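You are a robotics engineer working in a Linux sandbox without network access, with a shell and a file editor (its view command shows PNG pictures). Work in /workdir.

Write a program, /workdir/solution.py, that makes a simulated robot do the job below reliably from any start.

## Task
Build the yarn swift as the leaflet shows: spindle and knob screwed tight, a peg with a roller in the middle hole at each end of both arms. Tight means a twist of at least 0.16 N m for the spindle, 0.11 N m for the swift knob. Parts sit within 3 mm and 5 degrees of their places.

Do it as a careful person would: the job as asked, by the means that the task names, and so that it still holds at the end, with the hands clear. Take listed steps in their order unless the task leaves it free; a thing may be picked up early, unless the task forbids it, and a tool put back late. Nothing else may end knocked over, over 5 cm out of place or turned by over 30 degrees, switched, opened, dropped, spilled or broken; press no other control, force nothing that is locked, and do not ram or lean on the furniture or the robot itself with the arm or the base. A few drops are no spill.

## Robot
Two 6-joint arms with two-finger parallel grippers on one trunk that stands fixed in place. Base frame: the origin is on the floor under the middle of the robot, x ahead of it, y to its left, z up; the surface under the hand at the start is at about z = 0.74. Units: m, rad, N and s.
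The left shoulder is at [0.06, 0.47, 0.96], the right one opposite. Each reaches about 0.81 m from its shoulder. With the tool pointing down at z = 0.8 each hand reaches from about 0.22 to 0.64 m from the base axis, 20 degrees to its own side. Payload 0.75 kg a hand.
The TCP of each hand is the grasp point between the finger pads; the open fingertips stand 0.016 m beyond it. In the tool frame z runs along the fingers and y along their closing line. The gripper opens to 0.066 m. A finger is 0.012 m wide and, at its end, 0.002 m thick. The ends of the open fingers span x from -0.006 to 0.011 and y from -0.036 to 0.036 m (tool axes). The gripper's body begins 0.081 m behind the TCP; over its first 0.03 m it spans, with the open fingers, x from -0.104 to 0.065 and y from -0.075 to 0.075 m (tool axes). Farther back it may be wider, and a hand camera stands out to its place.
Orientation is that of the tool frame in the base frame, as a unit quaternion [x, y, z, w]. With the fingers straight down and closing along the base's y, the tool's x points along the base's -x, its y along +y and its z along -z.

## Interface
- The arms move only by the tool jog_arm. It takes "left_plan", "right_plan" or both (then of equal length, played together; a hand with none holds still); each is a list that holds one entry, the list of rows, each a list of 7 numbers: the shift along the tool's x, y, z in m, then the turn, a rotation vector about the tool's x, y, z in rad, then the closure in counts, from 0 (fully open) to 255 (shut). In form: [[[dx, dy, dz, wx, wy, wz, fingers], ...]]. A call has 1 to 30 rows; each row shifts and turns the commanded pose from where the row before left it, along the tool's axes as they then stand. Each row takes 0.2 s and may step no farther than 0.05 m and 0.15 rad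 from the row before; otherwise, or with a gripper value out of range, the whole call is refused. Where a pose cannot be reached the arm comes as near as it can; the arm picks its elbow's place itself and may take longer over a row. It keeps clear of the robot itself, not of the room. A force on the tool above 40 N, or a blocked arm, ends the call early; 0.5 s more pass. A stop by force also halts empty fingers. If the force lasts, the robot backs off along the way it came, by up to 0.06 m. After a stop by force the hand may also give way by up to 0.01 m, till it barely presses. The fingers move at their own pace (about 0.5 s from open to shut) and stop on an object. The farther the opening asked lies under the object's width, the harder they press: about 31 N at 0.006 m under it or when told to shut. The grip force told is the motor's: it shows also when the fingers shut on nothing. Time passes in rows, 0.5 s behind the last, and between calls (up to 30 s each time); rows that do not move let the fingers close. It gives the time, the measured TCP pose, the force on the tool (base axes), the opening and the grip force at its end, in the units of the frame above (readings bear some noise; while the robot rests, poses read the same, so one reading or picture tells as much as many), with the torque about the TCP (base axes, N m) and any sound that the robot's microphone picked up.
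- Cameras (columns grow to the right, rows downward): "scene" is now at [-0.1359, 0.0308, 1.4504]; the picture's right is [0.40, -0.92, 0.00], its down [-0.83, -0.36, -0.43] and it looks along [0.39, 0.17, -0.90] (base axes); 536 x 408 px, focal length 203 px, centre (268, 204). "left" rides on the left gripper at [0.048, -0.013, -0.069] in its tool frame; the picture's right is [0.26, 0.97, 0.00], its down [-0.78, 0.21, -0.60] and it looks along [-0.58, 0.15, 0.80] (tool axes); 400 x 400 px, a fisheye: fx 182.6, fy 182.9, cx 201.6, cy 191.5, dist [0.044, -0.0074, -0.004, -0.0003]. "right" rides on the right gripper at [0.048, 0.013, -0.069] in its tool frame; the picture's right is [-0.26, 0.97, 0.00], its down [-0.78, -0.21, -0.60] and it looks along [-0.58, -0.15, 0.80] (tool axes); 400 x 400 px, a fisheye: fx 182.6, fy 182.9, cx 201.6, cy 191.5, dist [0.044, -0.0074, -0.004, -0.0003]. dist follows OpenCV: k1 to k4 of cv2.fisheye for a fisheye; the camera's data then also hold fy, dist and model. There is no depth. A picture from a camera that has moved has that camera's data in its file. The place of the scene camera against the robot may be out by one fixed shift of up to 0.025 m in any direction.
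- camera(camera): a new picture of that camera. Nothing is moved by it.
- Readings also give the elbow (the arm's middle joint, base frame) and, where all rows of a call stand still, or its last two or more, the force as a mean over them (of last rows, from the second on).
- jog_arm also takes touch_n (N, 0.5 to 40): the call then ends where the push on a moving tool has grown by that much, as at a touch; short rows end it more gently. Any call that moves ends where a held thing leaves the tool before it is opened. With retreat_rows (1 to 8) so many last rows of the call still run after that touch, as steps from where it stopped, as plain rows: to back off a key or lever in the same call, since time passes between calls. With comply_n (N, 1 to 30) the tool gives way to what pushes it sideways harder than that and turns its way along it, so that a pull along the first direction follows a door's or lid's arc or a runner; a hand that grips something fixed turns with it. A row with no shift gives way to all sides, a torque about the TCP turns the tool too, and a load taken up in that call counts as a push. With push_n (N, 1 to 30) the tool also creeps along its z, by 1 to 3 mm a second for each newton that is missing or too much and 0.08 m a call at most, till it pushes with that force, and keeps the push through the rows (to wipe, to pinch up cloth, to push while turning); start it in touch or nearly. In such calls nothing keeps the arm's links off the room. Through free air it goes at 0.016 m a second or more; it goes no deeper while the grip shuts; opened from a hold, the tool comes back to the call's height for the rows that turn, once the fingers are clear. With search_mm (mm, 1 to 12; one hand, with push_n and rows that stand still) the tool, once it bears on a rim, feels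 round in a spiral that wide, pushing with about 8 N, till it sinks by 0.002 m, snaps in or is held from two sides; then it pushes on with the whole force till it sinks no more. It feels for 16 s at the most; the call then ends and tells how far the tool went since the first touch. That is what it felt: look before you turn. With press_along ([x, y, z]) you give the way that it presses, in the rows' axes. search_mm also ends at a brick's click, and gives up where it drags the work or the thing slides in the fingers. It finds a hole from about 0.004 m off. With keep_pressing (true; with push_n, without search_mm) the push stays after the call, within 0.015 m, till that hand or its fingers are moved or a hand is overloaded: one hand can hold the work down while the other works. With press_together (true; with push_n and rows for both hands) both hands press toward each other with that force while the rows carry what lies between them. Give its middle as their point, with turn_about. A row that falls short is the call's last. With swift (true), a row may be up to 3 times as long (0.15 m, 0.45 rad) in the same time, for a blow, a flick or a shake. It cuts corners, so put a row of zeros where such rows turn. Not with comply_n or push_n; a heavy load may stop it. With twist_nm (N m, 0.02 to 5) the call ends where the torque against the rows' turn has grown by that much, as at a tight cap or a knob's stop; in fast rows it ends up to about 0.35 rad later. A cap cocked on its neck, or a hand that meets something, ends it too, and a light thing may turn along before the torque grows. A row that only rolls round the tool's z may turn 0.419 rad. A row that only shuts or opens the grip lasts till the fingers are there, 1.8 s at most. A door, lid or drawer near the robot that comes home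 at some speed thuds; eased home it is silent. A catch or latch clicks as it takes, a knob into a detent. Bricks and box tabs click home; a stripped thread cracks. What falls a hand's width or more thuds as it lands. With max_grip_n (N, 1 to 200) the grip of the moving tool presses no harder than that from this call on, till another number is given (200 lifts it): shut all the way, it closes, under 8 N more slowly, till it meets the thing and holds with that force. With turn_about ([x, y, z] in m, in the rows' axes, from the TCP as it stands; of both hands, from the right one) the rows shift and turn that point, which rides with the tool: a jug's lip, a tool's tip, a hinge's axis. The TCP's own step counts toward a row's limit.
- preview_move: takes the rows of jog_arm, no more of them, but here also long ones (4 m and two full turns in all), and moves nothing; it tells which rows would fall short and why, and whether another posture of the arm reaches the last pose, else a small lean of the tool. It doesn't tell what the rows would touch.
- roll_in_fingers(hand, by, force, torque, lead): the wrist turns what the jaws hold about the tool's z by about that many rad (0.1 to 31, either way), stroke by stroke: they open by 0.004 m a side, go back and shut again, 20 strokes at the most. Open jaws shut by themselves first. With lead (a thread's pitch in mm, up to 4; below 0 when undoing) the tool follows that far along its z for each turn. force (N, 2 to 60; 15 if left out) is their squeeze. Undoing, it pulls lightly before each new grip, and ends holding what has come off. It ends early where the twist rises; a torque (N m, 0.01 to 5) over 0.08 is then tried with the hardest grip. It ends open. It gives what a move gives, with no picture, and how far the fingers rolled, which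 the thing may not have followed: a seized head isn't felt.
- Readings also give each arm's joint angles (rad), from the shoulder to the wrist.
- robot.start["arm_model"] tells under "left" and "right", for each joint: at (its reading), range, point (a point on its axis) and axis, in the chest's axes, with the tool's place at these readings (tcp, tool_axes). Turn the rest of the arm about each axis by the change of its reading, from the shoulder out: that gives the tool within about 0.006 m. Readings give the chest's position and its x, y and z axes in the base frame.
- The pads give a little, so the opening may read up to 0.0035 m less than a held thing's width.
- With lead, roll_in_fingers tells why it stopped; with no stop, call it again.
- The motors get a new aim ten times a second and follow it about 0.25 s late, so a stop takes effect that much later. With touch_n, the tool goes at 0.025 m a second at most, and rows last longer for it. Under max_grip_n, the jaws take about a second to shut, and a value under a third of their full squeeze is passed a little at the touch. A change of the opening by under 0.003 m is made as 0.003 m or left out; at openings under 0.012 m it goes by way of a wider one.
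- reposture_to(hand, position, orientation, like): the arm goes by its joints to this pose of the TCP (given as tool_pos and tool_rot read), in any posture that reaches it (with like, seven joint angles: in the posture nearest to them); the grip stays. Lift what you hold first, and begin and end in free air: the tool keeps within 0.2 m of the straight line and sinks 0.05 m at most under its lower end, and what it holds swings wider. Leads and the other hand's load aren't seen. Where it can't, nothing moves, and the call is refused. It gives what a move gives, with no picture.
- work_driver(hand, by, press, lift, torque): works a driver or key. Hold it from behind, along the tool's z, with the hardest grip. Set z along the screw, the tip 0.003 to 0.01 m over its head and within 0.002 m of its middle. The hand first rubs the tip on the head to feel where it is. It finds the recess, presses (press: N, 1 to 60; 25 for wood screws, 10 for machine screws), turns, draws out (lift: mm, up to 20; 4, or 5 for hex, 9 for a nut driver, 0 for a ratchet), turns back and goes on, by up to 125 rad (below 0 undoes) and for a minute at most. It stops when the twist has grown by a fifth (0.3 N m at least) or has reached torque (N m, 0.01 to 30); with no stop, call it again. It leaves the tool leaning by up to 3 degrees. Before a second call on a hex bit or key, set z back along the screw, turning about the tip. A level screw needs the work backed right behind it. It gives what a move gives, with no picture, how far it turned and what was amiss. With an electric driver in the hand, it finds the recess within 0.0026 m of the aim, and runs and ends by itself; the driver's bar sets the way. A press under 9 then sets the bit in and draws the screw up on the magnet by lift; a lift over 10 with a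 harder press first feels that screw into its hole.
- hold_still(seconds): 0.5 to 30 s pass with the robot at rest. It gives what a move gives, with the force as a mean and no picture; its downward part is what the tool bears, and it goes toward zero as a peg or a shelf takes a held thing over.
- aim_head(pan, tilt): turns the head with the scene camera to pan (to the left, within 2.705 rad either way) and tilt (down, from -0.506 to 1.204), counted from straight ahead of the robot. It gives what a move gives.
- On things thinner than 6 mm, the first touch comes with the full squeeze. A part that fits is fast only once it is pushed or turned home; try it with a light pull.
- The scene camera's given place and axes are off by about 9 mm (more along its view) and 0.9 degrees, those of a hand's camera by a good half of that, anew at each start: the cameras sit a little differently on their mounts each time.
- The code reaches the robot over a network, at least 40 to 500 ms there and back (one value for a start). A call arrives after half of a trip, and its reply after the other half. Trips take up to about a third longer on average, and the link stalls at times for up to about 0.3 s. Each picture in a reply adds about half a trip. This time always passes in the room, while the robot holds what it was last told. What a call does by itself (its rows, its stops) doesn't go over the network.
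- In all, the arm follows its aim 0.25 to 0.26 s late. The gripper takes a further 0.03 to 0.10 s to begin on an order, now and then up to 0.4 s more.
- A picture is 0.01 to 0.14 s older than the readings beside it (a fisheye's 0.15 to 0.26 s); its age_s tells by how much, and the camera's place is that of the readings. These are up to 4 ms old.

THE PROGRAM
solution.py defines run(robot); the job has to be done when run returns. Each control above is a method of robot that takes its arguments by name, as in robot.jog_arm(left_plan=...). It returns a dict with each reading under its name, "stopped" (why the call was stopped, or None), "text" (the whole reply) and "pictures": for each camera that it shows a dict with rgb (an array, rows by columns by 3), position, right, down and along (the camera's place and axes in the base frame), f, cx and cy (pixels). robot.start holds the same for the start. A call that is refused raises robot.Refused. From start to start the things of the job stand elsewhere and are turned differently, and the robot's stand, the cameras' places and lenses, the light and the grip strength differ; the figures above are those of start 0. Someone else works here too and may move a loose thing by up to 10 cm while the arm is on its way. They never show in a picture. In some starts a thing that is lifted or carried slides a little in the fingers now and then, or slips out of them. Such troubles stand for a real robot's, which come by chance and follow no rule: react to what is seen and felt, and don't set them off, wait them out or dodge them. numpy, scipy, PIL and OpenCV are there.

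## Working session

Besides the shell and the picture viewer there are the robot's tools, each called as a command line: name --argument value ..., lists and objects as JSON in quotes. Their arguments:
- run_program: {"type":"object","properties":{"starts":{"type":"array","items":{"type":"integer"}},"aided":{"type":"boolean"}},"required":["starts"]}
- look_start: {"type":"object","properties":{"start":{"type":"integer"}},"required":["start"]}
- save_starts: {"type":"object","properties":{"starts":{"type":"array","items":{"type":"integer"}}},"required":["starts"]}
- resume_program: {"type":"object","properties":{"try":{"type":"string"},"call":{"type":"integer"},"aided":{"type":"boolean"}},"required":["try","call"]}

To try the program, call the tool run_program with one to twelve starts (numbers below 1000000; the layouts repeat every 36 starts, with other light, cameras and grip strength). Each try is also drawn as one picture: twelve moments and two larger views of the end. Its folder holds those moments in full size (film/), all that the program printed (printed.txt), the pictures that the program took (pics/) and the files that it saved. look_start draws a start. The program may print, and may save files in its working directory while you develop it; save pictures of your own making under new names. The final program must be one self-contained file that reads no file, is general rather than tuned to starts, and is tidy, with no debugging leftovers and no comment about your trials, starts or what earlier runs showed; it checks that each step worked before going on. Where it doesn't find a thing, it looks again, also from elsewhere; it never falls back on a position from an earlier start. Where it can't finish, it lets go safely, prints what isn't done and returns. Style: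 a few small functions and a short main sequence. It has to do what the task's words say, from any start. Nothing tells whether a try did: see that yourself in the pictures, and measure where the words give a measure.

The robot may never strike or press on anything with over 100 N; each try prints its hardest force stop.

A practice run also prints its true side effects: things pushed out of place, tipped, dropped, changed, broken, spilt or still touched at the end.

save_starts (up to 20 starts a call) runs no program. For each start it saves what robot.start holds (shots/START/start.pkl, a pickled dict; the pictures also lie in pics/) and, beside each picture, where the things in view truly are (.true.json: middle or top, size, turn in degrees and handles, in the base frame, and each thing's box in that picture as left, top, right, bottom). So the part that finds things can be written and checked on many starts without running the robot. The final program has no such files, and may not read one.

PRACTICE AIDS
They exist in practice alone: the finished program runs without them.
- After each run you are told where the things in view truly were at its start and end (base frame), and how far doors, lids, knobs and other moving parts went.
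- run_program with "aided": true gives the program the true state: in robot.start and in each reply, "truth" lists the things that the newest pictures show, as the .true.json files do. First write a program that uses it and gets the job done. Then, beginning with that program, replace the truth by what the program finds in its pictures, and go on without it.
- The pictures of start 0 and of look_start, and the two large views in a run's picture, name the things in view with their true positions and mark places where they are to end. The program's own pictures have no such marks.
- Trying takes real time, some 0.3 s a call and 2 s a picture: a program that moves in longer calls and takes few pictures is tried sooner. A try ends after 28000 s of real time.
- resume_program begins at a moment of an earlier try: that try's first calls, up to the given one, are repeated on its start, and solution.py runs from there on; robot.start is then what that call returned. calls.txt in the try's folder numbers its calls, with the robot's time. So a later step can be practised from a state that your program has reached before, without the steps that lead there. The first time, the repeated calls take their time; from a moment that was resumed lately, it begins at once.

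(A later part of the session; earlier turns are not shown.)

```bash
cd /workdir && cat src/c_vision.py src/d_filter.py
```

```text
# ---------------------------------------------------------------- pictures

TINT = np.eye(3) - 1 / 6  # counts a change of hue twice as much as one of brightness
SHADOW = .82  # the table's brightness right beside a thing


class View:
    """A picture of a fisheye hand camera."""

    def __init__(self, picture, camera, screens):
        self.image = cv2.GaussianBlur(picture["rgb"].astype(np.float32), (0, 0), .6)
        self.camera, self.screens = camera, screens
        self.focal = np.array([picture["f"], picture["fy"]])
        self.middle = np.array([picture["cx"], picture["cy"]])
        self.angles = np.linspace(0, 1.45, 500)
        self.radii = self.angles * np.polyval([*picture["dist"][::-1], 1], self.angles ** 2)

    def project(self, points):
        p = apply(inv(self.camera.pose), points)
        r = np.hypot(p[..., 0], p[..., 1]) + 1e-12
        scale = np.interp(np.arctan2(r, p[..., 2]), self.angles, self.radii) / r
        return self.middle + self.focal * p[..., :2] * scale[..., None]

    def rays(self, pixels):
        p = (pixels - self.middle) / self.focal
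        r = norm(p, axis=-1, keepdims=True) + 1e-12
        angle, pose = np.interp(r, self.radii, self.angles), self.camera.pose
        return pose[:3, 3], np.concatenate([np.sin(angle) * p / r, np.cos(angle)], -1) @ pose[:3, :3].T

    def on_plane(self, pixels, z):
        eye, rays = self.rays(pixels)
        return eye + rays * (z - eye[2]) / np.minimum(rays[..., 2:], -.01)

    def sample(self, pixels, image=None):
        image = self.image if image is None else image.astype(np.float32)
        return cv2.remap(image, pixels.astype(np.float32), None, cv2.INTER_LINEAR)

    def inside(self, pixels):
        return norm(pixels - self.middle, axis=-1) < 186


def resemblance(colours, colour, hue_leeway, light_leeway):
    """How much, from 0 to 1, these colours look like that one."""
    hue = norm(unit(colours) - unit(colour), axis=-1)
    light = np.log(norm(colours, axis=-1) / norm(colour) + 1e-3)
    return np.exp(-(hue / hue_leeway) ** 4 - (light / light_leeway) ** 4)


def bareness(colours):
    return resemblance(colours, np.full(3, SHADOW), .065, .7)


def enter(planes, eye, rays):
    """Where rays enter a convex body: whether, how far from the eye and through which face."""
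    slope = planes[:, :3] @ rays.T
    reach = -(planes[:, :3] @ eye + planes[:, 3])[:, None] / (slope + 1e-15)
    front = np.where(slope < 0, reach, -9)
    near, far = front.max(0), np.where(slope < 0, 9, reach).min(0)
    return (near < far) & (far > 0), near, front


def cast(view, pixels, bodies):
    """What these pixels should show: depth, number of the body (-1: the table) and colour."""
    eye, rays = view.rays(pixels)
    depth, owner, colour = np.full(len(rays), 9.), np.full(len(rays), -1), np.ones_like(rays)
    for number, body in enumerate(bodies):
        pose = body.pose
        start, along = (eye - pose[:3, 3]) @ pose[:3, :3], rays @ pose[:3, :3]
        some = np.flatnonzero(enter(body.bounds, start, along)[0])
        for solid in body.solids[::-1]:  # its bores come first, and take their rays from the rest
            if not len(some):
                break
            if isinstance(solid, Bore):
                reach = (solid.ends[:, 2:] - start[2]) / along[some, 2]
                hit = norm(start + reach[1, :, None] * along[some] - solid.ends[1], axis=1) < solid.radius + .1 * MM
                hit &= along[some, 2] < 0
                near, up, tested, some = reach[0], np.ones(len(some)), some, some[~hit]
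            else:
                hit, near, front = enter(solid.planes, start, along[some])
                up, tested = (solid.planes[:, :3] @ pose[2, :3])[front.argmax(0)].clip(-.4, 1), some
            hit &= (near < depth[tested]) & (near > 0)
            depth[tested[hit]], owner[tested[hit]] = near[hit], number
            colour[tested[hit]] = np.outer(solid.colour[3] + (1 - solid.colour[3]) * up[hit], solid.colour[:3])
    return depth, owner, colour


EDGE = np.dtype([("local", float, 3), ("point", float, 3), ("step", float, 3), ("owner", int), ("long", bool),
                 ("shiny", bool), ("pixel", float, 2), ("normal", float, 2), ("mean", float, 3),
                 ("contrast", float, 3), ("weight", float), ("crease", bool), ("sure", bool)])


def contours(body, number, eye):
    """The points on a body's rims and creases that face the eye."""
    pose, found = body.pose, []
    for solid in body.solids:
        points, steps, one, other = solid.edges.transpose(1, 0, 2)
        sight = (eye - pose[:3, 3]) @ pose[:3, :3] - points
        sees_one, sees_other = (sight * one).sum(1) > 0, (sight * other).sum(1) > 0
        keep = (sees_one != sees_other) | sees_one & ((one * other).sum(1) < .8)
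        edges = np.zeros(keep.sum(), EDGE)
        edges["local"], edges["long"], edges["crease"] = points[keep], solid.long[keep], (sees_one & sees_other)[keep]
        edges["point"], edges["step"] = apply(pose, points[keep]), steps[keep] @ pose[:3, :3].T
        edges["owner"], edges["shiny"] = number, solid.shiny
        found.append(edges)
    return np.concatenate(found)


def outline(view, bodies, others):
    """The edges of these bodies that the picture should show, with the contrast across each."""
    eye = view.camera.pose[:3, 3]
    edges = np.concatenate([contours(body, number, eye) for number, body in enumerate(bodies)])
    edges["pixel"] = view.project(edges["point"])
    tangent = view.project(edges["point"] + edges["step"]) - edges["pixel"]
    edges["normal"] = unit(tangent[:, ::-1] * [-1, 1])
    spaced = np.diff(np.cumsum(norm(tangent, axis=1).clip(0, 2)) // 2, prepend=0) > 0
    edges = edges[spaced & view.inside(edges["pixel"])]
    across = edges["pixel"] + np.array([0, .9, -.9, 2.3, -2.3])[:, None, None] * edges["normal"]
    free = (cast(view, np.vstack(across[[0, 3, 4]]), view.screens)[1].reshape(3, -1) < 0).all(0)
    edges, across = edges[free], across[:, free]
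    depth, owner, colour = cast(view, np.vstack(across), [*bodies, *others])
    colour[owner < 0] = SHADOW
    depth, owner, colour = depth.reshape(5, -1), owner.reshape(5, -1), colour.reshape(5, -1, 3)
    edges["mean"] = colour[1:].mean(0)
    edges["contrast"] = (colour[1::2] - colour[2::2]).mean(0) / edges["mean"] @ TINT
    size = norm(edges["contrast"], axis=1)
    clutter = norm((colour[1:3] - colour[3:]) / edges["mean"] @ TINT, axis=2).sum(0)
    edges["weight"] = np.where(edges["shiny"], .5, (size / .4).clip(0, 1) ** 2 * size / (size + 1.5 * clutter + 1e-6))
    distance = norm(edges["point"] - eye, axis=1)
    edges["sure"] = ~edges["shiny"] | (distance < .16)  # from afar, glints on steel blur its edges
    plain = (depth[0] > distance - .7 * MM) & ~(edges["shiny"] & edges["crease"])
    return edges[plain & (owner[1:3] == edges["owner"]).any(0) & (edges["weight"] > .15)]


def likeness(edges, difference):
    """How strongly, and how well (0 to 1), colour differences across edges agree with those expected."""
    seen = difference / edges["mean"] @ TINT
    size = np.sqrt(np.einsum("...k,...k", seen, seen)) + 1e-6
    strength = np.where(edges["shiny"], size, np.einsum("...k,...k", seen, unit(edges["contrast"])))
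    enough = np.where(edges["shiny"], .25, .5 * norm(edges["contrast"], axis=1))
    return strength, (strength / enough).clip(0, 1) * (strength / size) ** 2


def match(view, edges, pixels, reach):
    """Looks across each edge for its place in the picture; gives those places and how good they are."""
    offsets = np.arange(-reach - 1.5, reach + 1.6, .5)
    profile = view.sample(pixels + offsets[:, None, None] * edges["normal"])
    strength, good = likeness(edges, profile[4:] - profile[:-4])
    before, here, after, offsets = strength[:-2], strength[1:-1], strength[2:], offsets[3:-3]
    good = good[1:-1] * (here >= before) * (here > after)
    merit = good * np.exp(-.5 * (offsets[:, None] / reach) ** 2) * (1 + .1 * here.clip(0, 2))
    best = merit.argmax(0), np.arange(len(edges))
    fine = .25 * ((before - after) / np.minimum(before - 2 * here + after, -1e-6))[best].clip(-1, 1)
    return pixels + (offsets[best[0]] + fine)[:, None] * edges["normal"], good[best] * (good[best] > .2)


def search(view, edges, guesses):
    """Anneals random guesses (body, guess, step) toward the steps that lay the edges best on the picture."""
    def moved(some, steps):
        steps = steps[some["owner"]].swapaxes(0, 1)
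        return view.project(some["point"] + steps[..., :3] + np.cross(steps[..., 3:], some["point"]))

    some = np.concatenate([kind[::len(kind) // 50 + 1] for kind in (edges[edges["long"]], edges[~edges["long"]])])
    doubt = np.std(moved(some, guesses[:, :50]) - some["pixel"])
    best, scale, count = np.zeros_like(guesses[:, :1]), 1., guesses.shape[1]
    while doubt * scale > 1.2:
        guesses = np.roll(guesses, 7, axis=1)
        steps = np.concatenate([best, best[:, np.arange(count) % best.shape[1]] + scale * guesses], 1)
        pixels, width = moved(some, steps), np.clip(doubt * scale / 2.5, 1.5, 4) * some["normal"]
        good = likeness(some, view.sample(pixels + width) - view.sample(pixels - width))[1]
        merit = good @ some["weight"] / some["weight"].sum()
        merit -= .006 * ((pixels - some["pixel"]) ** 2).mean((1, 2)) / doubt ** 2
        best, scale = steps[:, np.argsort(-merit)[:12]], scale * .5
    return moved(edges, best[:, :1])[0]


def slopes(view, edges):
    """How far each edge moves along its normal, in pixels, for a step about the origin."""
    pixels = view.project(edges["point"] + np.vstack([np.zeros(3), 1e-5 * np.eye(3)])[:, None])
    slope = ((pixels[1:] - pixels[0]) * edges["normal"]).sum(2).T / 1e-5
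    return pixels[0], np.c_[slope, np.cross(edges["point"], slope)]


def share_found(edges, found, ends_apart):
    """The share of a body's outline that was found; if asked, the lesser of those for its ends and its long sides."""
    weight = edges["weight"] * edges["sure"] * ~edges["crease"]
    kinds = [weight * kind for kind in (edges["long"], ~edges["long"]) if ends_apart and weight @ kind > 10] or [weight]
    return min(kind @ found / max(kind.sum(), 1e-6) for kind in kinds)


# ---------------------------------------------------------------- the filter

ON_TABLE = spread(1, 1, .02, .01, .01, 1)


class Node:
    """A pose, relative to a parent, that the filter estimates."""

    def __init__(self, world, parent, local, doubt):
        self.world, self.parent, self.local = world, parent, local
        self.block = slice(len(world.cov), len(world.cov) + len(doubt))
        world.cov = np.pad(world.cov, (0, len(doubt)))
        world.cov[self.block, self.block] = np.diag(doubt ** 2)
        world.nodes.append(self)

    @property
    def pose(self):
        return self.parent.pose @ self.local if self.parent else self.local

    def corrected(self, local, step):
        return nudge(local, step)

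    def lever(self):
        """The step of this pose, about the origin, for a change of each of the filter's numbers."""
        lever = self.parent.lever() if self.parent else np.zeros((6, len(self.world.cov)))
        lever[:, self.block] = about(self.pose[:3, 3], self.parent.pose[:3, :3] if self.parent else np.eye(3))
        return lever


class Part(Node, Body):
    """A thing on the table (no parent), in a hand or in the swift."""

    def __init__(self, world, kind):
        Node.__init__(self, world, None, np.eye(4), ON_TABLE)
        Body.__init__(self, SHAPES[kind])
        self.kind, self.known, self.missing, self.loose, self.dropped = kind, False, True, False, False
        self.seat, self.shown, self.found, self.votes = None, 0., 0., 0.

    @property
    def centre(self):
        return apply(self.pose, (self.low + self.high) / 2)

    def put(self, parent, pose, doubt, pivot=None):
        """Forgets the old estimate and starts from this pose in the base frame."""
        self.parent, self.local, self.known = parent, inv(parent.pose) @ pose if parent else pose, True
        self.world.cov[self.block] = self.world.cov[:, self.block] = 0
        self.loosen(doubt, pivot)

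    def loosen(self, doubt, pivot=None):
        """Allows for a shift of this size, and a turn about the pivot, in the parent's axes."""
        lever = np.eye(6) if pivot is None else about(pivot - self.local[:3, 3])
        self.world.cov[self.block, self.block] += lever * doubt ** 2 @ lever.T
        self.loose = True

    def tie_to(self, camera):
        """Makes a place that was read off a picture share the errors of that camera."""
        lever, sight = inv(about(self.pose[:3, 3])) @ camera.lever(), self.centre - camera.pose[:3, 3]
        lever[:3] -= np.outer(sight / sight[2], lever[2])
        lever[3:5] = 0
        mixing = np.eye(len(self.world.cov))
        mixing[self.block] += lever
        self.world.cov = mixing @ self.world.cov @ mixing.T

    def lineage(self):
        """This part and those that carry it, down to the one on the table or in a hand."""
        return [self] + (self.parent.lineage() if isinstance(self.parent, Part) else [])

    def family(self):
        return [self] + [part for child in self.world.parts if child.parent is self for part in child.family()]


class Fixture(Body):
    """Solids that ride on a hand."""

    def __init__(self, arm, solids):
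        super().__init__(solids)
        self.parent, self.lever = arm, arm.lever

    @property
    def pose(self):
        return self.parent.pose


class World:
    """All estimated poses and their covariance."""

    def __init__(self):
        self.nodes, self.cov, self.random = [], np.zeros((0, 0)), np.random.default_rng(0)
        self.parts = [Part(self, kind) for kind in [*SHAPES, *[PEG, ROLLER] * 3]]
        self.arms, self.bare, self.backdrop = [], 0, TABLE

    def known(self, but=()):
        return [part for part in self.parts if part.known and part not in but]

    def all(self, kind):
        return [part for part in self.parts if part.kind == kind]

    def memory(self):
        return self.cov.copy(), [vars(node).copy() for node in self.nodes]

    def recall(self, memory):
        self.cov = memory[0]
        for node, state in zip(self.nodes, memory[1]):
            vars(node).update(state)

    def fit(self, view, bodies, needed=.35):
        """Corrects the estimate by the outlines of these bodies; gives those that the picture confirms."""
        before, others = [node.local for node in self.nodes], self.known(but=bodies)
        levers = np.array([body.lever() for body in bodies]) - view.camera.lever()
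        change, trusted = np.zeros(len(self.cov)), np.ones(len(bodies), bool)

        def residuals():
            poses = np.array([body.pose for body in bodies])[edges["owner"]]
            edges["point"] = np.einsum("nij,nj->ni", poses[:, :3, :3], edges["local"]) + poses[:, :3, 3]
            pixels, slope = slopes(view, edges)
            return ((places - pixels) * edges["normal"]).sum(1), slope

        def solve(slack):
            miss, slope = residuals()
            weight = good * edges["weight"] * edges["sure"] / (1 + (miss / slack) ** 2) / .8 ** 2
            information, pull = np.zeros_like(self.cov), np.zeros_like(change)
            for number in np.flatnonzero(trusted):
                own = edges["owner"] == number
                weighed = levers[number].T @ (slope[own].T * weight[own])
                information += weighed @ slope[own] @ levers[number]
                pull += weighed @ miss[own]
            cov = np.linalg.solve(np.eye(len(change)) + self.cov @ information, self.cov)
            change[:] = cov @ (pull + information @ change)
            for node, local in zip(self.nodes, before):
                node.local = node.corrected(local, change[node.block])
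            return (cov + cov.T) / 2

        edges = outline(view, bodies, others)
        for body in bodies:
            body.shown = body.found = 0.0
        if len(edges) < 8:
            return []
        values, vectors = np.linalg.eigh(self.cov)
        draws = vectors * np.sqrt(values.clip(0)) @ self.random.standard_normal((len(values), 500))
        start = search(view, edges, 1.3 * (levers @ draws).swapaxes(1, 2))
        for reach in (4, 3, 2):
            if reach < 4 and len(again := outline(view, bodies, others)) >= 8:
                edges, start = again, again["pixel"]
            places, good = match(view, edges, start, reach)
            solve(99 if reach == 4 else reach / 3)
            solve(reach / 4)
        found = (abs(residuals()[0]) < 1) * (good / .6).clip(0, 1)
        for number, body in enumerate(bodies):
            own = edges["owner"] == number
            body.shown = edges["weight"][own] @ edges["sure"][own]
            body.found = share_found(edges[own], found[own], body.parent is None)
            trusted[number] = body.shown > 8 and body.found > needed
        self.cov = solve(.5)
        note(view, edges, found)  #dev
        return list(itertools.compress(bodies, trusted))

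    def follow(self, view):
        """Fits the parts that should lie still, then one by one those that may have moved."""
        groups = {None: []}
        for part in sorted(self.known(), key=lambda part: len(part.lineage())):
            groups.setdefault(next((other for other in part.lineage() if other.loose), None), []).append(part)
        seen = [part for group in groups.values() if group for part in self.fit(view, group)]
        for part in seen:
            part.loosen(.08 * ON_TABLE)
            part.loose = part.missing = False
        for part in self.known(but=seen):
            plain = part.shown > 25 and norm(gap(view.camera.pose, part.pose)[:2]) < .25
            part.missing |= plain and part.found < .25 and part.parent is None and len(part.family()) == 1
        return seen
```

```bash
cd /workdir && cat src/e_arm.py src/f_plan.py
```

```text
# ---------------------------------------------------------------- the arms

LOWEST = np.array([-3.0, -1.78, .36, -1.9, .12, -2.95])
HIGHEST = np.array([3.0, 1.20, 2.75, 1.9, 2.15, 2.95])
LAG = np.array([4.5, 0, 7, 3, 3, 5]) * 1e-3  # rad by which friction keeps each joint short of its aim
LIFT_LAG = np.array([0, .024, 0, 0, 0, 0])  # and so much more for each metre of reach
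RUN_UP = np.array([24, 40, 30, 24, 26, 32]) * 1e-3  # rad that bring each joint to a steady slide
STIFFNESS = np.array([170, 200, 220, 30, 80, 30])  # N m / rad
WOBBLE = spread(1.2, 1.2, .8, .25, .25, .6)  # the part of the tool's error that changes from pose to pose
WIDE, EMPTY = .066, .004


def shoulder(side):
    return np.array([.06, .47 * side, .96])


def forward(side, joints):
    """The tool's pose, and its step for a turn of each joint."""
    links = ((0, 0, 0), (.0595, 0, .3), (0, 0, .3), (0, 0, 0), (0, 0, 0), (0, 0, .1998))
    T, axes, pivots = frame(shoulder(side)), [], []
    for angle, axis, link in zip(np.moveaxis(joints, -1, 0), (-side * Z, Y, Y, -side * Z, Y, -side * Z), links):
        T = T @ turned(axis, angle)
        axes.append(T[..., :3, :3] @ axis)
        pivots.append(T[..., :3, 3])
        T = T @ frame(link)
    return T, np.moveaxis(np.concatenate([np.cross(axes, T[..., :3, 3] - np.array(pivots)), axes], -1), 0, -1)


def backward(side, T):
    """The joint angles for a pose of the tool, whether or not the joints go so far."""
    x, y, z = np.moveaxis(T[..., :3, 3] - .1998 * T[..., :3, 2] - shoulder(side), -1, 0)
    upper, crook = np.hypot(.0595, .3), np.arctan2(.0595, .3)
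    bend = np.arccos(np.clip((x * x + y * y + z * z - upper ** 2 - .09) / (.6 * upper), -1, 1))
    swing = np.arctan2(y, x)
    lean = np.arctan2(np.hypot(x, y), z) - np.arctan2(.3 * np.sin(bend), upper + .3 * np.cos(bend))
    M = np.moveaxis(turned(Y, -lean - bend) @ turned(Z, -swing) @ T, (-2, -1), (0, 1))
    return np.stack([-side * swing, lean - crook, bend + crook, -side * np.arctan2(M[1, 2], M[0, 2]),
                     np.arccos(np.clip(M[2, 2], -1, 1)), -side * np.arctan2(M[2, 1], -M[2, 0])], -1)


def leeway(joints):
    """How far the nearest joint is from its limit."""
    return np.minimum(joints - LOWEST, HIGHEST - joints).min(-1)


class Arm(Node):
    """One arm with its camera. Its pose is the true one: the reading plus the estimated errors.

    These are the wobble (6), the joints' offsets (6) and sag (3), and the shoulder's shift (3).
    """

    def __init__(self, world, robot, name):
        super().__init__(world, None, np.zeros(18), np.r_[WOBBLE, .02, .015, .015, .05, .03, .03, [.02] * 3, [.005] * 3])
        self.robot, self.name, self.side = robot, name, 1 if name == "left" else -1
        self.take_in(robot.start)
        self.aim, self.closure, self.push, self.looked_at = self.reading, 0, 0, self.joints
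        self.aim_known, self.sag, self.lead = False, np.array([0, -.007, -.011, 0, 0, 0]), np.zeros(6)
        picture = robot.start["pictures"][name]
        axes = Rotation.from_matrix(np.array([picture[key] for key in ("right", "down", "along")]).T).as_matrix()
        mount = inv(self.reading) @ frame(picture["position"], axes)
        self.camera = Node(world, self, mount, spread(4, 4, 5, .3, .3, .3))
        self.table_colour = np.array([130., 148, 162])
        world.arms.append(self)

    def errors(self, joints):
        steps = forward(self.side, joints)[1]
        same = np.broadcast_to(np.eye(6), steps.shape)
        return np.concatenate([same, steps, (steps * steps[..., 2:3, :])[..., [1, 2, 4]], same[..., :3]], -1)

    @property
    def load(self):
        return next((part for part in self.world.parts if part.parent is self), None)

    @property
    def pose(self):
        return nudge(self.reading, self.effect @ self.local)

    def corrected(self, local, step):
        return local + step

    def lever(self):
        lever = np.zeros((6, len(self.world.cov)))
        lever[:, self.block] = about(self.pose[:3, 3]) @ self.effect
        return lever

    def pose_at(self, joints):
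        return nudge(forward(self.side, joints)[0], self.errors(joints) @ self.local)

    def joints_for(self, pose):
        """The joint readings at which the tool truly has this pose."""
        joints = backward(self.side, pose)
        for _ in range(2):
            joints = backward(self.side, nudge(pose, -self.errors(joints) @ self.local))
        return joints

    def take_in(self, reply):
        turn = Rotation.from_quat(reply[self.name + "_tool_rot"]).as_matrix()
        self.reading = frame(reply[self.name + "_tool_pos"], turn)
        self.joints = backward(self.side, self.reading)
        self.effect = self.errors(self.joints)
        self.opening = reply[self.name + "_grip_width"]
        self.force, self.twist = np.array(reply[self.name + "_contact_force"]), reply[self.name + "_ft_torque"][2]
        return reply

    def call(self, control, **how):
        """Uses one of the robot's own routines, which leave it aiming about where it is."""
        reply = self.take_in(getattr(self.robot, control)(hand=self.name, **how))
        self.aim, self.aim_known = self.reading, False
        return reply

    def send(self, aims):
        """Commands these poses, a row each, and keeps track of where the robot is aiming."""
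        for first in range(0, len(aims), 30):
            poses = [self.aim, *aims[first:first + 30]]
            rows = [[*gap(np.eye(4), inv(a) @ b).tolist(), self.closure] for a, b in zip(poses, poses[1:])]
            reply = self.take_in(self.robot.jog_arm(**{self.name + "_plan": [rows]}))
            self.aim = poses[-1]
            if reply["stopped"]:
                self.aim, self.aim_known = self.reading, False
                raise Trouble(reply["stopped"])
            if self.load and self.opening < EMPTY:
                raise Trouble(f"the {self.load.kind} has slipped out")

    def regain_aim(self):
        """Tells the robot, in free air, to aim just where it is thought to."""
        if not self.aim_known:
            joints = self.joints.clip(LOWEST + .1, HIGHEST - .1)
            pose = forward(self.side, joints)[0]
            self.call("reposture_to", position=pose[:3, 3].tolist(), like=np.insert(joints, 2, 0).tolist(),
                      orientation=Rotation.from_matrix(pose[:3, :3]).as_quat().tolist())
            self.aim, self.aim_known = pose, True

    def run(self, way, push=0., trust=0.):
        """Goes through these joint angles, aiming off by what sag, friction and a downward push will take.

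        Trust is the share of the remaining miss that is put down to sag.
        """
        aims, levers = [self.aim], -forward(self.side, way)[1][:, 2]
        for row, (last, joints, lever) in enumerate(zip([self.joints, *way], way, levers), 1):
            bent = lever * np.interp(row, (0, 3 if push else 1), (self.push, push)) / STIFFNESS
            self.lead = np.clip(self.lead + 2 * (joints - last), -LAG - 2 * LIFT_LAG * lever, LAG)
            self.lead[1] *= push <= 0
            aim = np.clip(joints + self.sag + self.lead + bent, LOWEST, HIGHEST)
            aims += list(between(aims[-1], forward(self.side, aim)[0], .048))
        self.push = push
        self.send(aims[1:])
        self.sag += trust * np.clip(way[-1] - self.joints, -.02, .02)

    def line(self, pose, pace=.02, trust=0.):
        """Moves straight to a pose, by at most pace a row."""
        self.run(self.joints_for(between(self.pose, pose, pace)), trust=trust)

    def approach(self, pose, trust):
        """Comes down on a pose in free air, always in the same way, and learns from what is amiss."""
        joints, above = self.joints_for(raised(pose, [0, .005]))
        run_up = RUN_UP * np.where([0, 1, 1, 0, 1, 0], np.sign(above - joints), [1, 0, 0, -1, 0, 1])
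        self.run(joints + np.outer([1, 1, .8, .6, .45, .3, .15, 0], run_up), trust=trust)
        say('approach', mm(gap(pose, self.pose)))  #dev

    def grip(self, opening):
        before, self.closure = self.closure, int(np.clip(round(255 * (1 - opening / WIDE)), 0, 255))
        if self.closure != before:
            self.send([self.aim])

    def steady_twist(self):
        return np.mean([self.twist] + [self.robot.hold_still(seconds=.5)[self.name + "_ft_torque"][2] for _ in range(3)])

    def picture(self):
        """Takes a picture and scales its colours to those of the table."""
        kept = np.exp(-.02 - norm(self.joints - self.looked_at) / .8)
        wobble, cov = slice(self.block.start, self.block.start + 6), self.world.cov
        self.local, self.looked_at = self.local * np.r_[[kept] * 6, [1] * 12], self.joints
        cov[wobble] *= kept
        cov[:, wobble] *= kept
        cov[wobble, wobble] += np.diag((1 - kept ** 2) * WOBBLE ** 2 + spread(0, 0, 0, .1, .1, .4) ** 2)
        hand = Fixture(self, fingers(self.opening) + knuckles(self.opening))
        view = View(self.robot.camera(camera=self.name)["pictures"][self.name], self.camera, [PLATE, hand])
        pixels = np.mgrid[10:400:12, 10:300:12].reshape(2, -1).T
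        x, y, _ = view.on_plane(pixels, TABLE).T
        bare = view.inside(pixels) & (.2 < x) & (x < .65) & (-.35 < y) & (y < .85)
        colours = view.sample(pixels[None])[0]
        bare &= cast(view, pixels, view.screens + self.world.known())[1] < 0
        bare &= resemblance(colours, self.table_colour, .08, 1.5) > .5
        if bare.sum() > 20:
            self.table_colour = np.median(colours[bare], 0)
        view.image /= self.table_colour.astype(np.float32)
        return view

    def look(self):
        """Takes a picture and corrects the estimate by it; gives the parts that it confirms."""
        self.view = self.picture()
        return self.world.follow(self.view)

    def find_camera(self):
        """Finds how the camera sits on the hand from the outlines of the fingers."""
        for opening in (WIDE, .04, .02):
            self.grip(opening)
            view = self.picture()
            view.screens = [Fixture(self, knuckles(self.opening) + [box((-60, 20), (-99, 99), (-70, -42), "finger", step=999)])]
            self.world.fit(view, [Fixture(self, fingers(self.opening))], needed=.25)
        self.grip(WIDE)


# ---------------------------------------------------------------- room to move

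CELL, CORNER, GRID = 2 * MM, np.array([-.1, -.9]), (1050, 550)
DOWN = turned(Y, np.pi)


def cells(points):
    return ((points[..., :2] - CORNER) / CELL).round().astype(int).clip(0, np.array(GRID[::-1]) - 1)


def disc(radius):
    return cv2.getStructuringElement(cv2.MORPH_ELLIPSE, (2 * round(radius / CELL) + 1,) * 2)


def heights_of(bodies):
    """A map of how high these bodies stand."""
    heights = np.full(GRID, TABLE, np.float32)
    solids = [apply(body.pose, solid.corners) for body in bodies for solid in body.solids]
    for corners in sorted(solids, key=lambda corners: corners[:, 2].max()):
        cv2.fillConvexPoly(heights, cv2.convexHull(cells(corners).astype(np.int32)), corners[:, 2].max())
    return heights


class Relief:
    """The heights of all that stands in the way of a hand."""

    def __init__(self, world, but=(), more=()):
        self.widened = {0: np.maximum(world.backdrop, heights_of([PLATE, MOUNTS, *world.known(but), *more]))}

    def room(self, points, margin):
        """How far the lowest of these points is above all that stands within the margin."""
        if margin not in self.widened:
            self.widened[margin] = cv2.dilate(self.widened[0], disc(margin))
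        column, row = np.moveaxis(cells(points), -1, 0)
        return (points[..., 2] - self.widened[margin][row, column]).min(-1)

    def bare_under(self, body, poses, margin):
        """Whether the table is free under a body in each of these poses."""
        points = apply(poses, lattice(body.low, body.high, .02))
        return self.room(points * (1, 1, 0) + (TABLE + MM) * Z, margin) > 0


def lattice(low, high, spacing):
    counts = np.ceil(np.subtract(high, low) / spacing).astype(int) + 1
    return np.array(list(itertools.product(*map(np.linspace, low, high, counts))))


def finger_points(opening):
    ends = np.array([solid.corners for solid in fingers(opening)]).reshape(2, 2, 2, 2, 3)
    along, across = np.array([0, .06, .13, .2, .3, .42, .55, .7, .85, 1, 1.15]), np.linspace(0, 1, 5)
    return np.einsum("ai,bj,faybk->fyijk", [1 - along, along], [1 - across, across], ends).reshape(-1, 3)


HOUSING = np.vstack([lattice((-104, -75, -81), (65, 75, -81), 22), lattice((-104, -75, -150), (65, 75, -115), 45),
                     lattice((35, -28, -66), (62, 28, -66), 28), lattice((-45, -45, -240), (45, 45, -190), 45)]) * MM


def travel(arm, goal):
    """Takes the hand up, over all that is in the way, and down to a pose."""
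    load, start = arm.load, arm.pose
    relief, points = Relief(arm.world, but=[load]), np.vstack([HOUSING, finger_points(arm.opening)[::4]])
    if load:
        points = np.vstack([points, apply(load.local, lattice(load.low, load.high, .03))])
    for level, bow in itertools.product(np.arange(.78, 1.1, .02), (0, -.06, .06, -.12)):
        tops = [raised(pose, max(0, level - pose[2, 3])) for pose in (start, goal)]
        first, last = arm.joints_for(np.array(tops)).clip(LOWEST, HIGHEST)
        middle = backward(arm.side, frame(bow * X) @ forward(arm.side, (first + last) / 2)[0])
        share = np.linspace(0, 1, int(max(abs(last - first).max() / .12, norm(gap(*tops)[:3]) / .03)) + 2)[:, None]
        across = (first + share * (last - first) + share * (1 - share) * (4 * middle - 2 * (first + last))).clip(LOWEST, HIGHEST)
        if relief.room(apply(arm.pose_at(across), points), .02).min() > .018:
            up, down = between(start, tops[0], .025), between(tops[1], goal, .025)
            return arm.run(np.vstack([arm.joints_for(up), across[1:], arm.joints_for(down)]).clip(LOWEST, HIGHEST))
    raise Trouble("no free way for the hand")


# ---------------------------------------------------------------- choosing grasps

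# Where the pads take a part (along its length, and height), how far the fingertips go beyond, and its width there.
HOLDS = {kind: np.array(hold) * MM for kind, hold in {
    **dict.fromkeys(BARS, (33, 10, 5, 28)), SPINDLE: (0, 26, 6, 28), SLEEVE: (0, 10, 6, 26), THRUST: (0, 5, 4, 44),
    WASHER: (0, 5, 4, 26), KNOB: (0, 9, 6, 34), PEG: (0, 58, 7, 10), ROLLER: (0, 49, 9, 32)}.items()}
TIP = np.array([3.5, 0, 16.9]) * MM
PITCHES = np.array([0, *[sign * angle for angle in (10, 20, 28, 35, 45, 55, 65, 78, 90, 102, 115, 125, 135, 150, 165)
                         for sign in (1, -1)], 180]) * DEG
NEVER = 1e3


def twins(part, pose):
    """The poses in which the part looks and fits the same."""
    if part.kind in BARS:
        return pose @ turned(Z, [0, np.pi])
    level = np.arctan2(pose[2, 1], pose[2, 0]) if abs(pose[2, 2]) < .7 else 0
    poses = pose @ turned(Z, level + np.arange(24) * 15 * DEG)
    return poses if part.kind in (SPINDLE, KNOB) else np.vstack([poses, poses @ raised(DOWN, part.high[2])])


def tool_on(part, poses, pitch):
    """The tool's poses for holding a part, drawn back so that the fingertips clear the table."""
    along, height, bite, width = HOLDS[part.kind]
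    tools = poses @ frame((along, 0, height)) @ turned(Y, pitch) @ DOWN @ frame(bite * Z - TIP)
    tips = np.vstack([solid.corners[:4] for solid in fingers(width + 10 * MM)])
    low = (TABLE + MM - apply(tools, tips)[..., 2].min(-1)) / np.maximum(-tools[..., 2, 2], .1)
    return tools @ frame(np.multiply.outer(low.clip(0, bite), -Z))


def strain(arm, tools, opening, relief):
    """How awkward these poses of the tool are: tilted, near a joint's limit or close to things."""
    cost, some = np.full(tools.shape[:-2], NEVER), tools[..., 2, 2] < -.3
    some[some] = leeway(backward(arm.side, tools[some])) > -.1
    if some.any():
        joints = arm.joints_for(tools[some])
        free = np.minimum(leeway(joints), (joints[:, 2] - LOWEST[2]) / 2.5)
        cost[some] = (2 * np.arccos(-tools[some, 2, 2].clip(-1, 1)) ** 2 + .03 * joints[:, 5] ** 2
                      + np.interp(free, (.02, .07, .3), (5, 1, 0), left=NEVER))
    tips = finger_points(opening)
    for points, beside, below, price in ((tips, 0, -3, NEVER), (HOUSING, 4, 0, NEVER), (tips, 2, 0, 4), (HOUSING, 10, 4, 4),
                                         (tips, 6, 0, .6), (HOUSING, 20, 12, .6), (tips, 10, 0, .3)):
        some = cost < NEVER
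        cost[some] += price * (relief.room(apply(tools[some], points), beside * MM) < below * MM)
    return cost


def holds(part, pose, relief):
    """The strain of holding a part in this pose, for each arm, pitch of the fingers and twin pose."""
    tools = tool_on(part, twins(part, pose), PITCHES[:, None])
    return np.array([strain(arm, tools, HOLDS[part.kind][3] + 14 * MM, relief) for arm in part.world.arms])


def resting(part, spot, yaw=0., lying=False):
    """The pose of a part that stands or lies on the table with its middle over this spot."""
    pose = turned(Z, yaw) @ turned(Y, (98 if part.kind == SPINDLE else 90) * DEG * lying)
    corners = apply(pose, np.vstack([solid.corners for solid in part.solids]))
    return frame([*(spot[:2] - apply(pose, (part.low + part.high) / 2)[:2]), TABLE - corners[:, 2].min()]) @ pose


def free_places(part, relief, middle, count, yaw=0., lying=False):
    """Poses of a part on bare table, well apart, near this middle and if possible with room around."""
    spots = lattice((.24, -.45), (.58, .85), .012)
    poses = frame(np.c_[spots, np.zeros(len(spots))]) @ resting(part, np.zeros(2), yaw, lying)
    cost, found = norm((spots - middle[:2]) * [.6, 1], axis=1), []
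    for margin, price in ((.01, NEVER), (.02, .06), (.035, .04)):
        cost[cost < NEVER] += price * ~relief.bare_under(part, poses[cost < NEVER], margin)
    while len(found) < count and cost.min() < NEVER:
        found.append(poses[cost.argmin()])
        cost[norm(spots - spots[cost.argmin()], axis=1) < .06] = NEVER
    return found


def stopovers(part, relief):
    """Poses on the table in which a part could be set down and taken anew."""
    stands = part.kind not in (SPINDLE, PEG)
    lies = part.kind not in BARS and (part.pose[2, 2] < .7 or not stands)
    stops = []
    for middle in np.array([(.32, 0), (.36, .45), (.36, -.25)]):
        stops += free_places(part, relief, middle, stands * (4 if middle[1] else 7))
        for yaw in np.arange(8 if lies or part.kind in BARS else 0) * np.pi / 4:
            stops += free_places(part, relief, middle, 2, yaw, lies)
    return stops


def route(part, goal):
    """The easiest way to bring a part to a goal, if need be setting it down to change hand or grasp.

    Gives the strain and the first leg: the arm, the tool's pose on the part and where to set it down (None: the goal).
    """
    relief = Relief(part.world, but=[part])
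    first, last = holds(part, part.pose, relief), holds(part, goal, relief).min(2)
    stops = [None] + (stopovers(part, relief) if (first.min(2) + last).min() > 2 else [])
    ends = [last] + [holds(part, stop, relief).min(2) + .7 for stop in stops[1:]]
    ends = np.array(ends)
    onward = np.r_[0, [NEVER] * (len(ends) - 1)]
    for _ in range(2):
        onward = np.minimum(onward, ((ends[:, None] + ends).min((2, 3)) + onward).min(1))
    total = first + (ends + onward[:, None, None])[..., None]
    stop, arm, pitch, twin = np.unravel_index(total.argmin(), total.shape)
    grasp = inv(part.pose) @ tool_on(part, twins(part, part.pose)[twin], PITCHES[pitch])
    say('route', part.kind, total.min(), 'stop', stop, part.world.arms[arm].name, 'pitch', PITCHES[pitch] / DEG)  #dev
    return total.min(), part.world.arms[arm], grasp, stops[stop]
```

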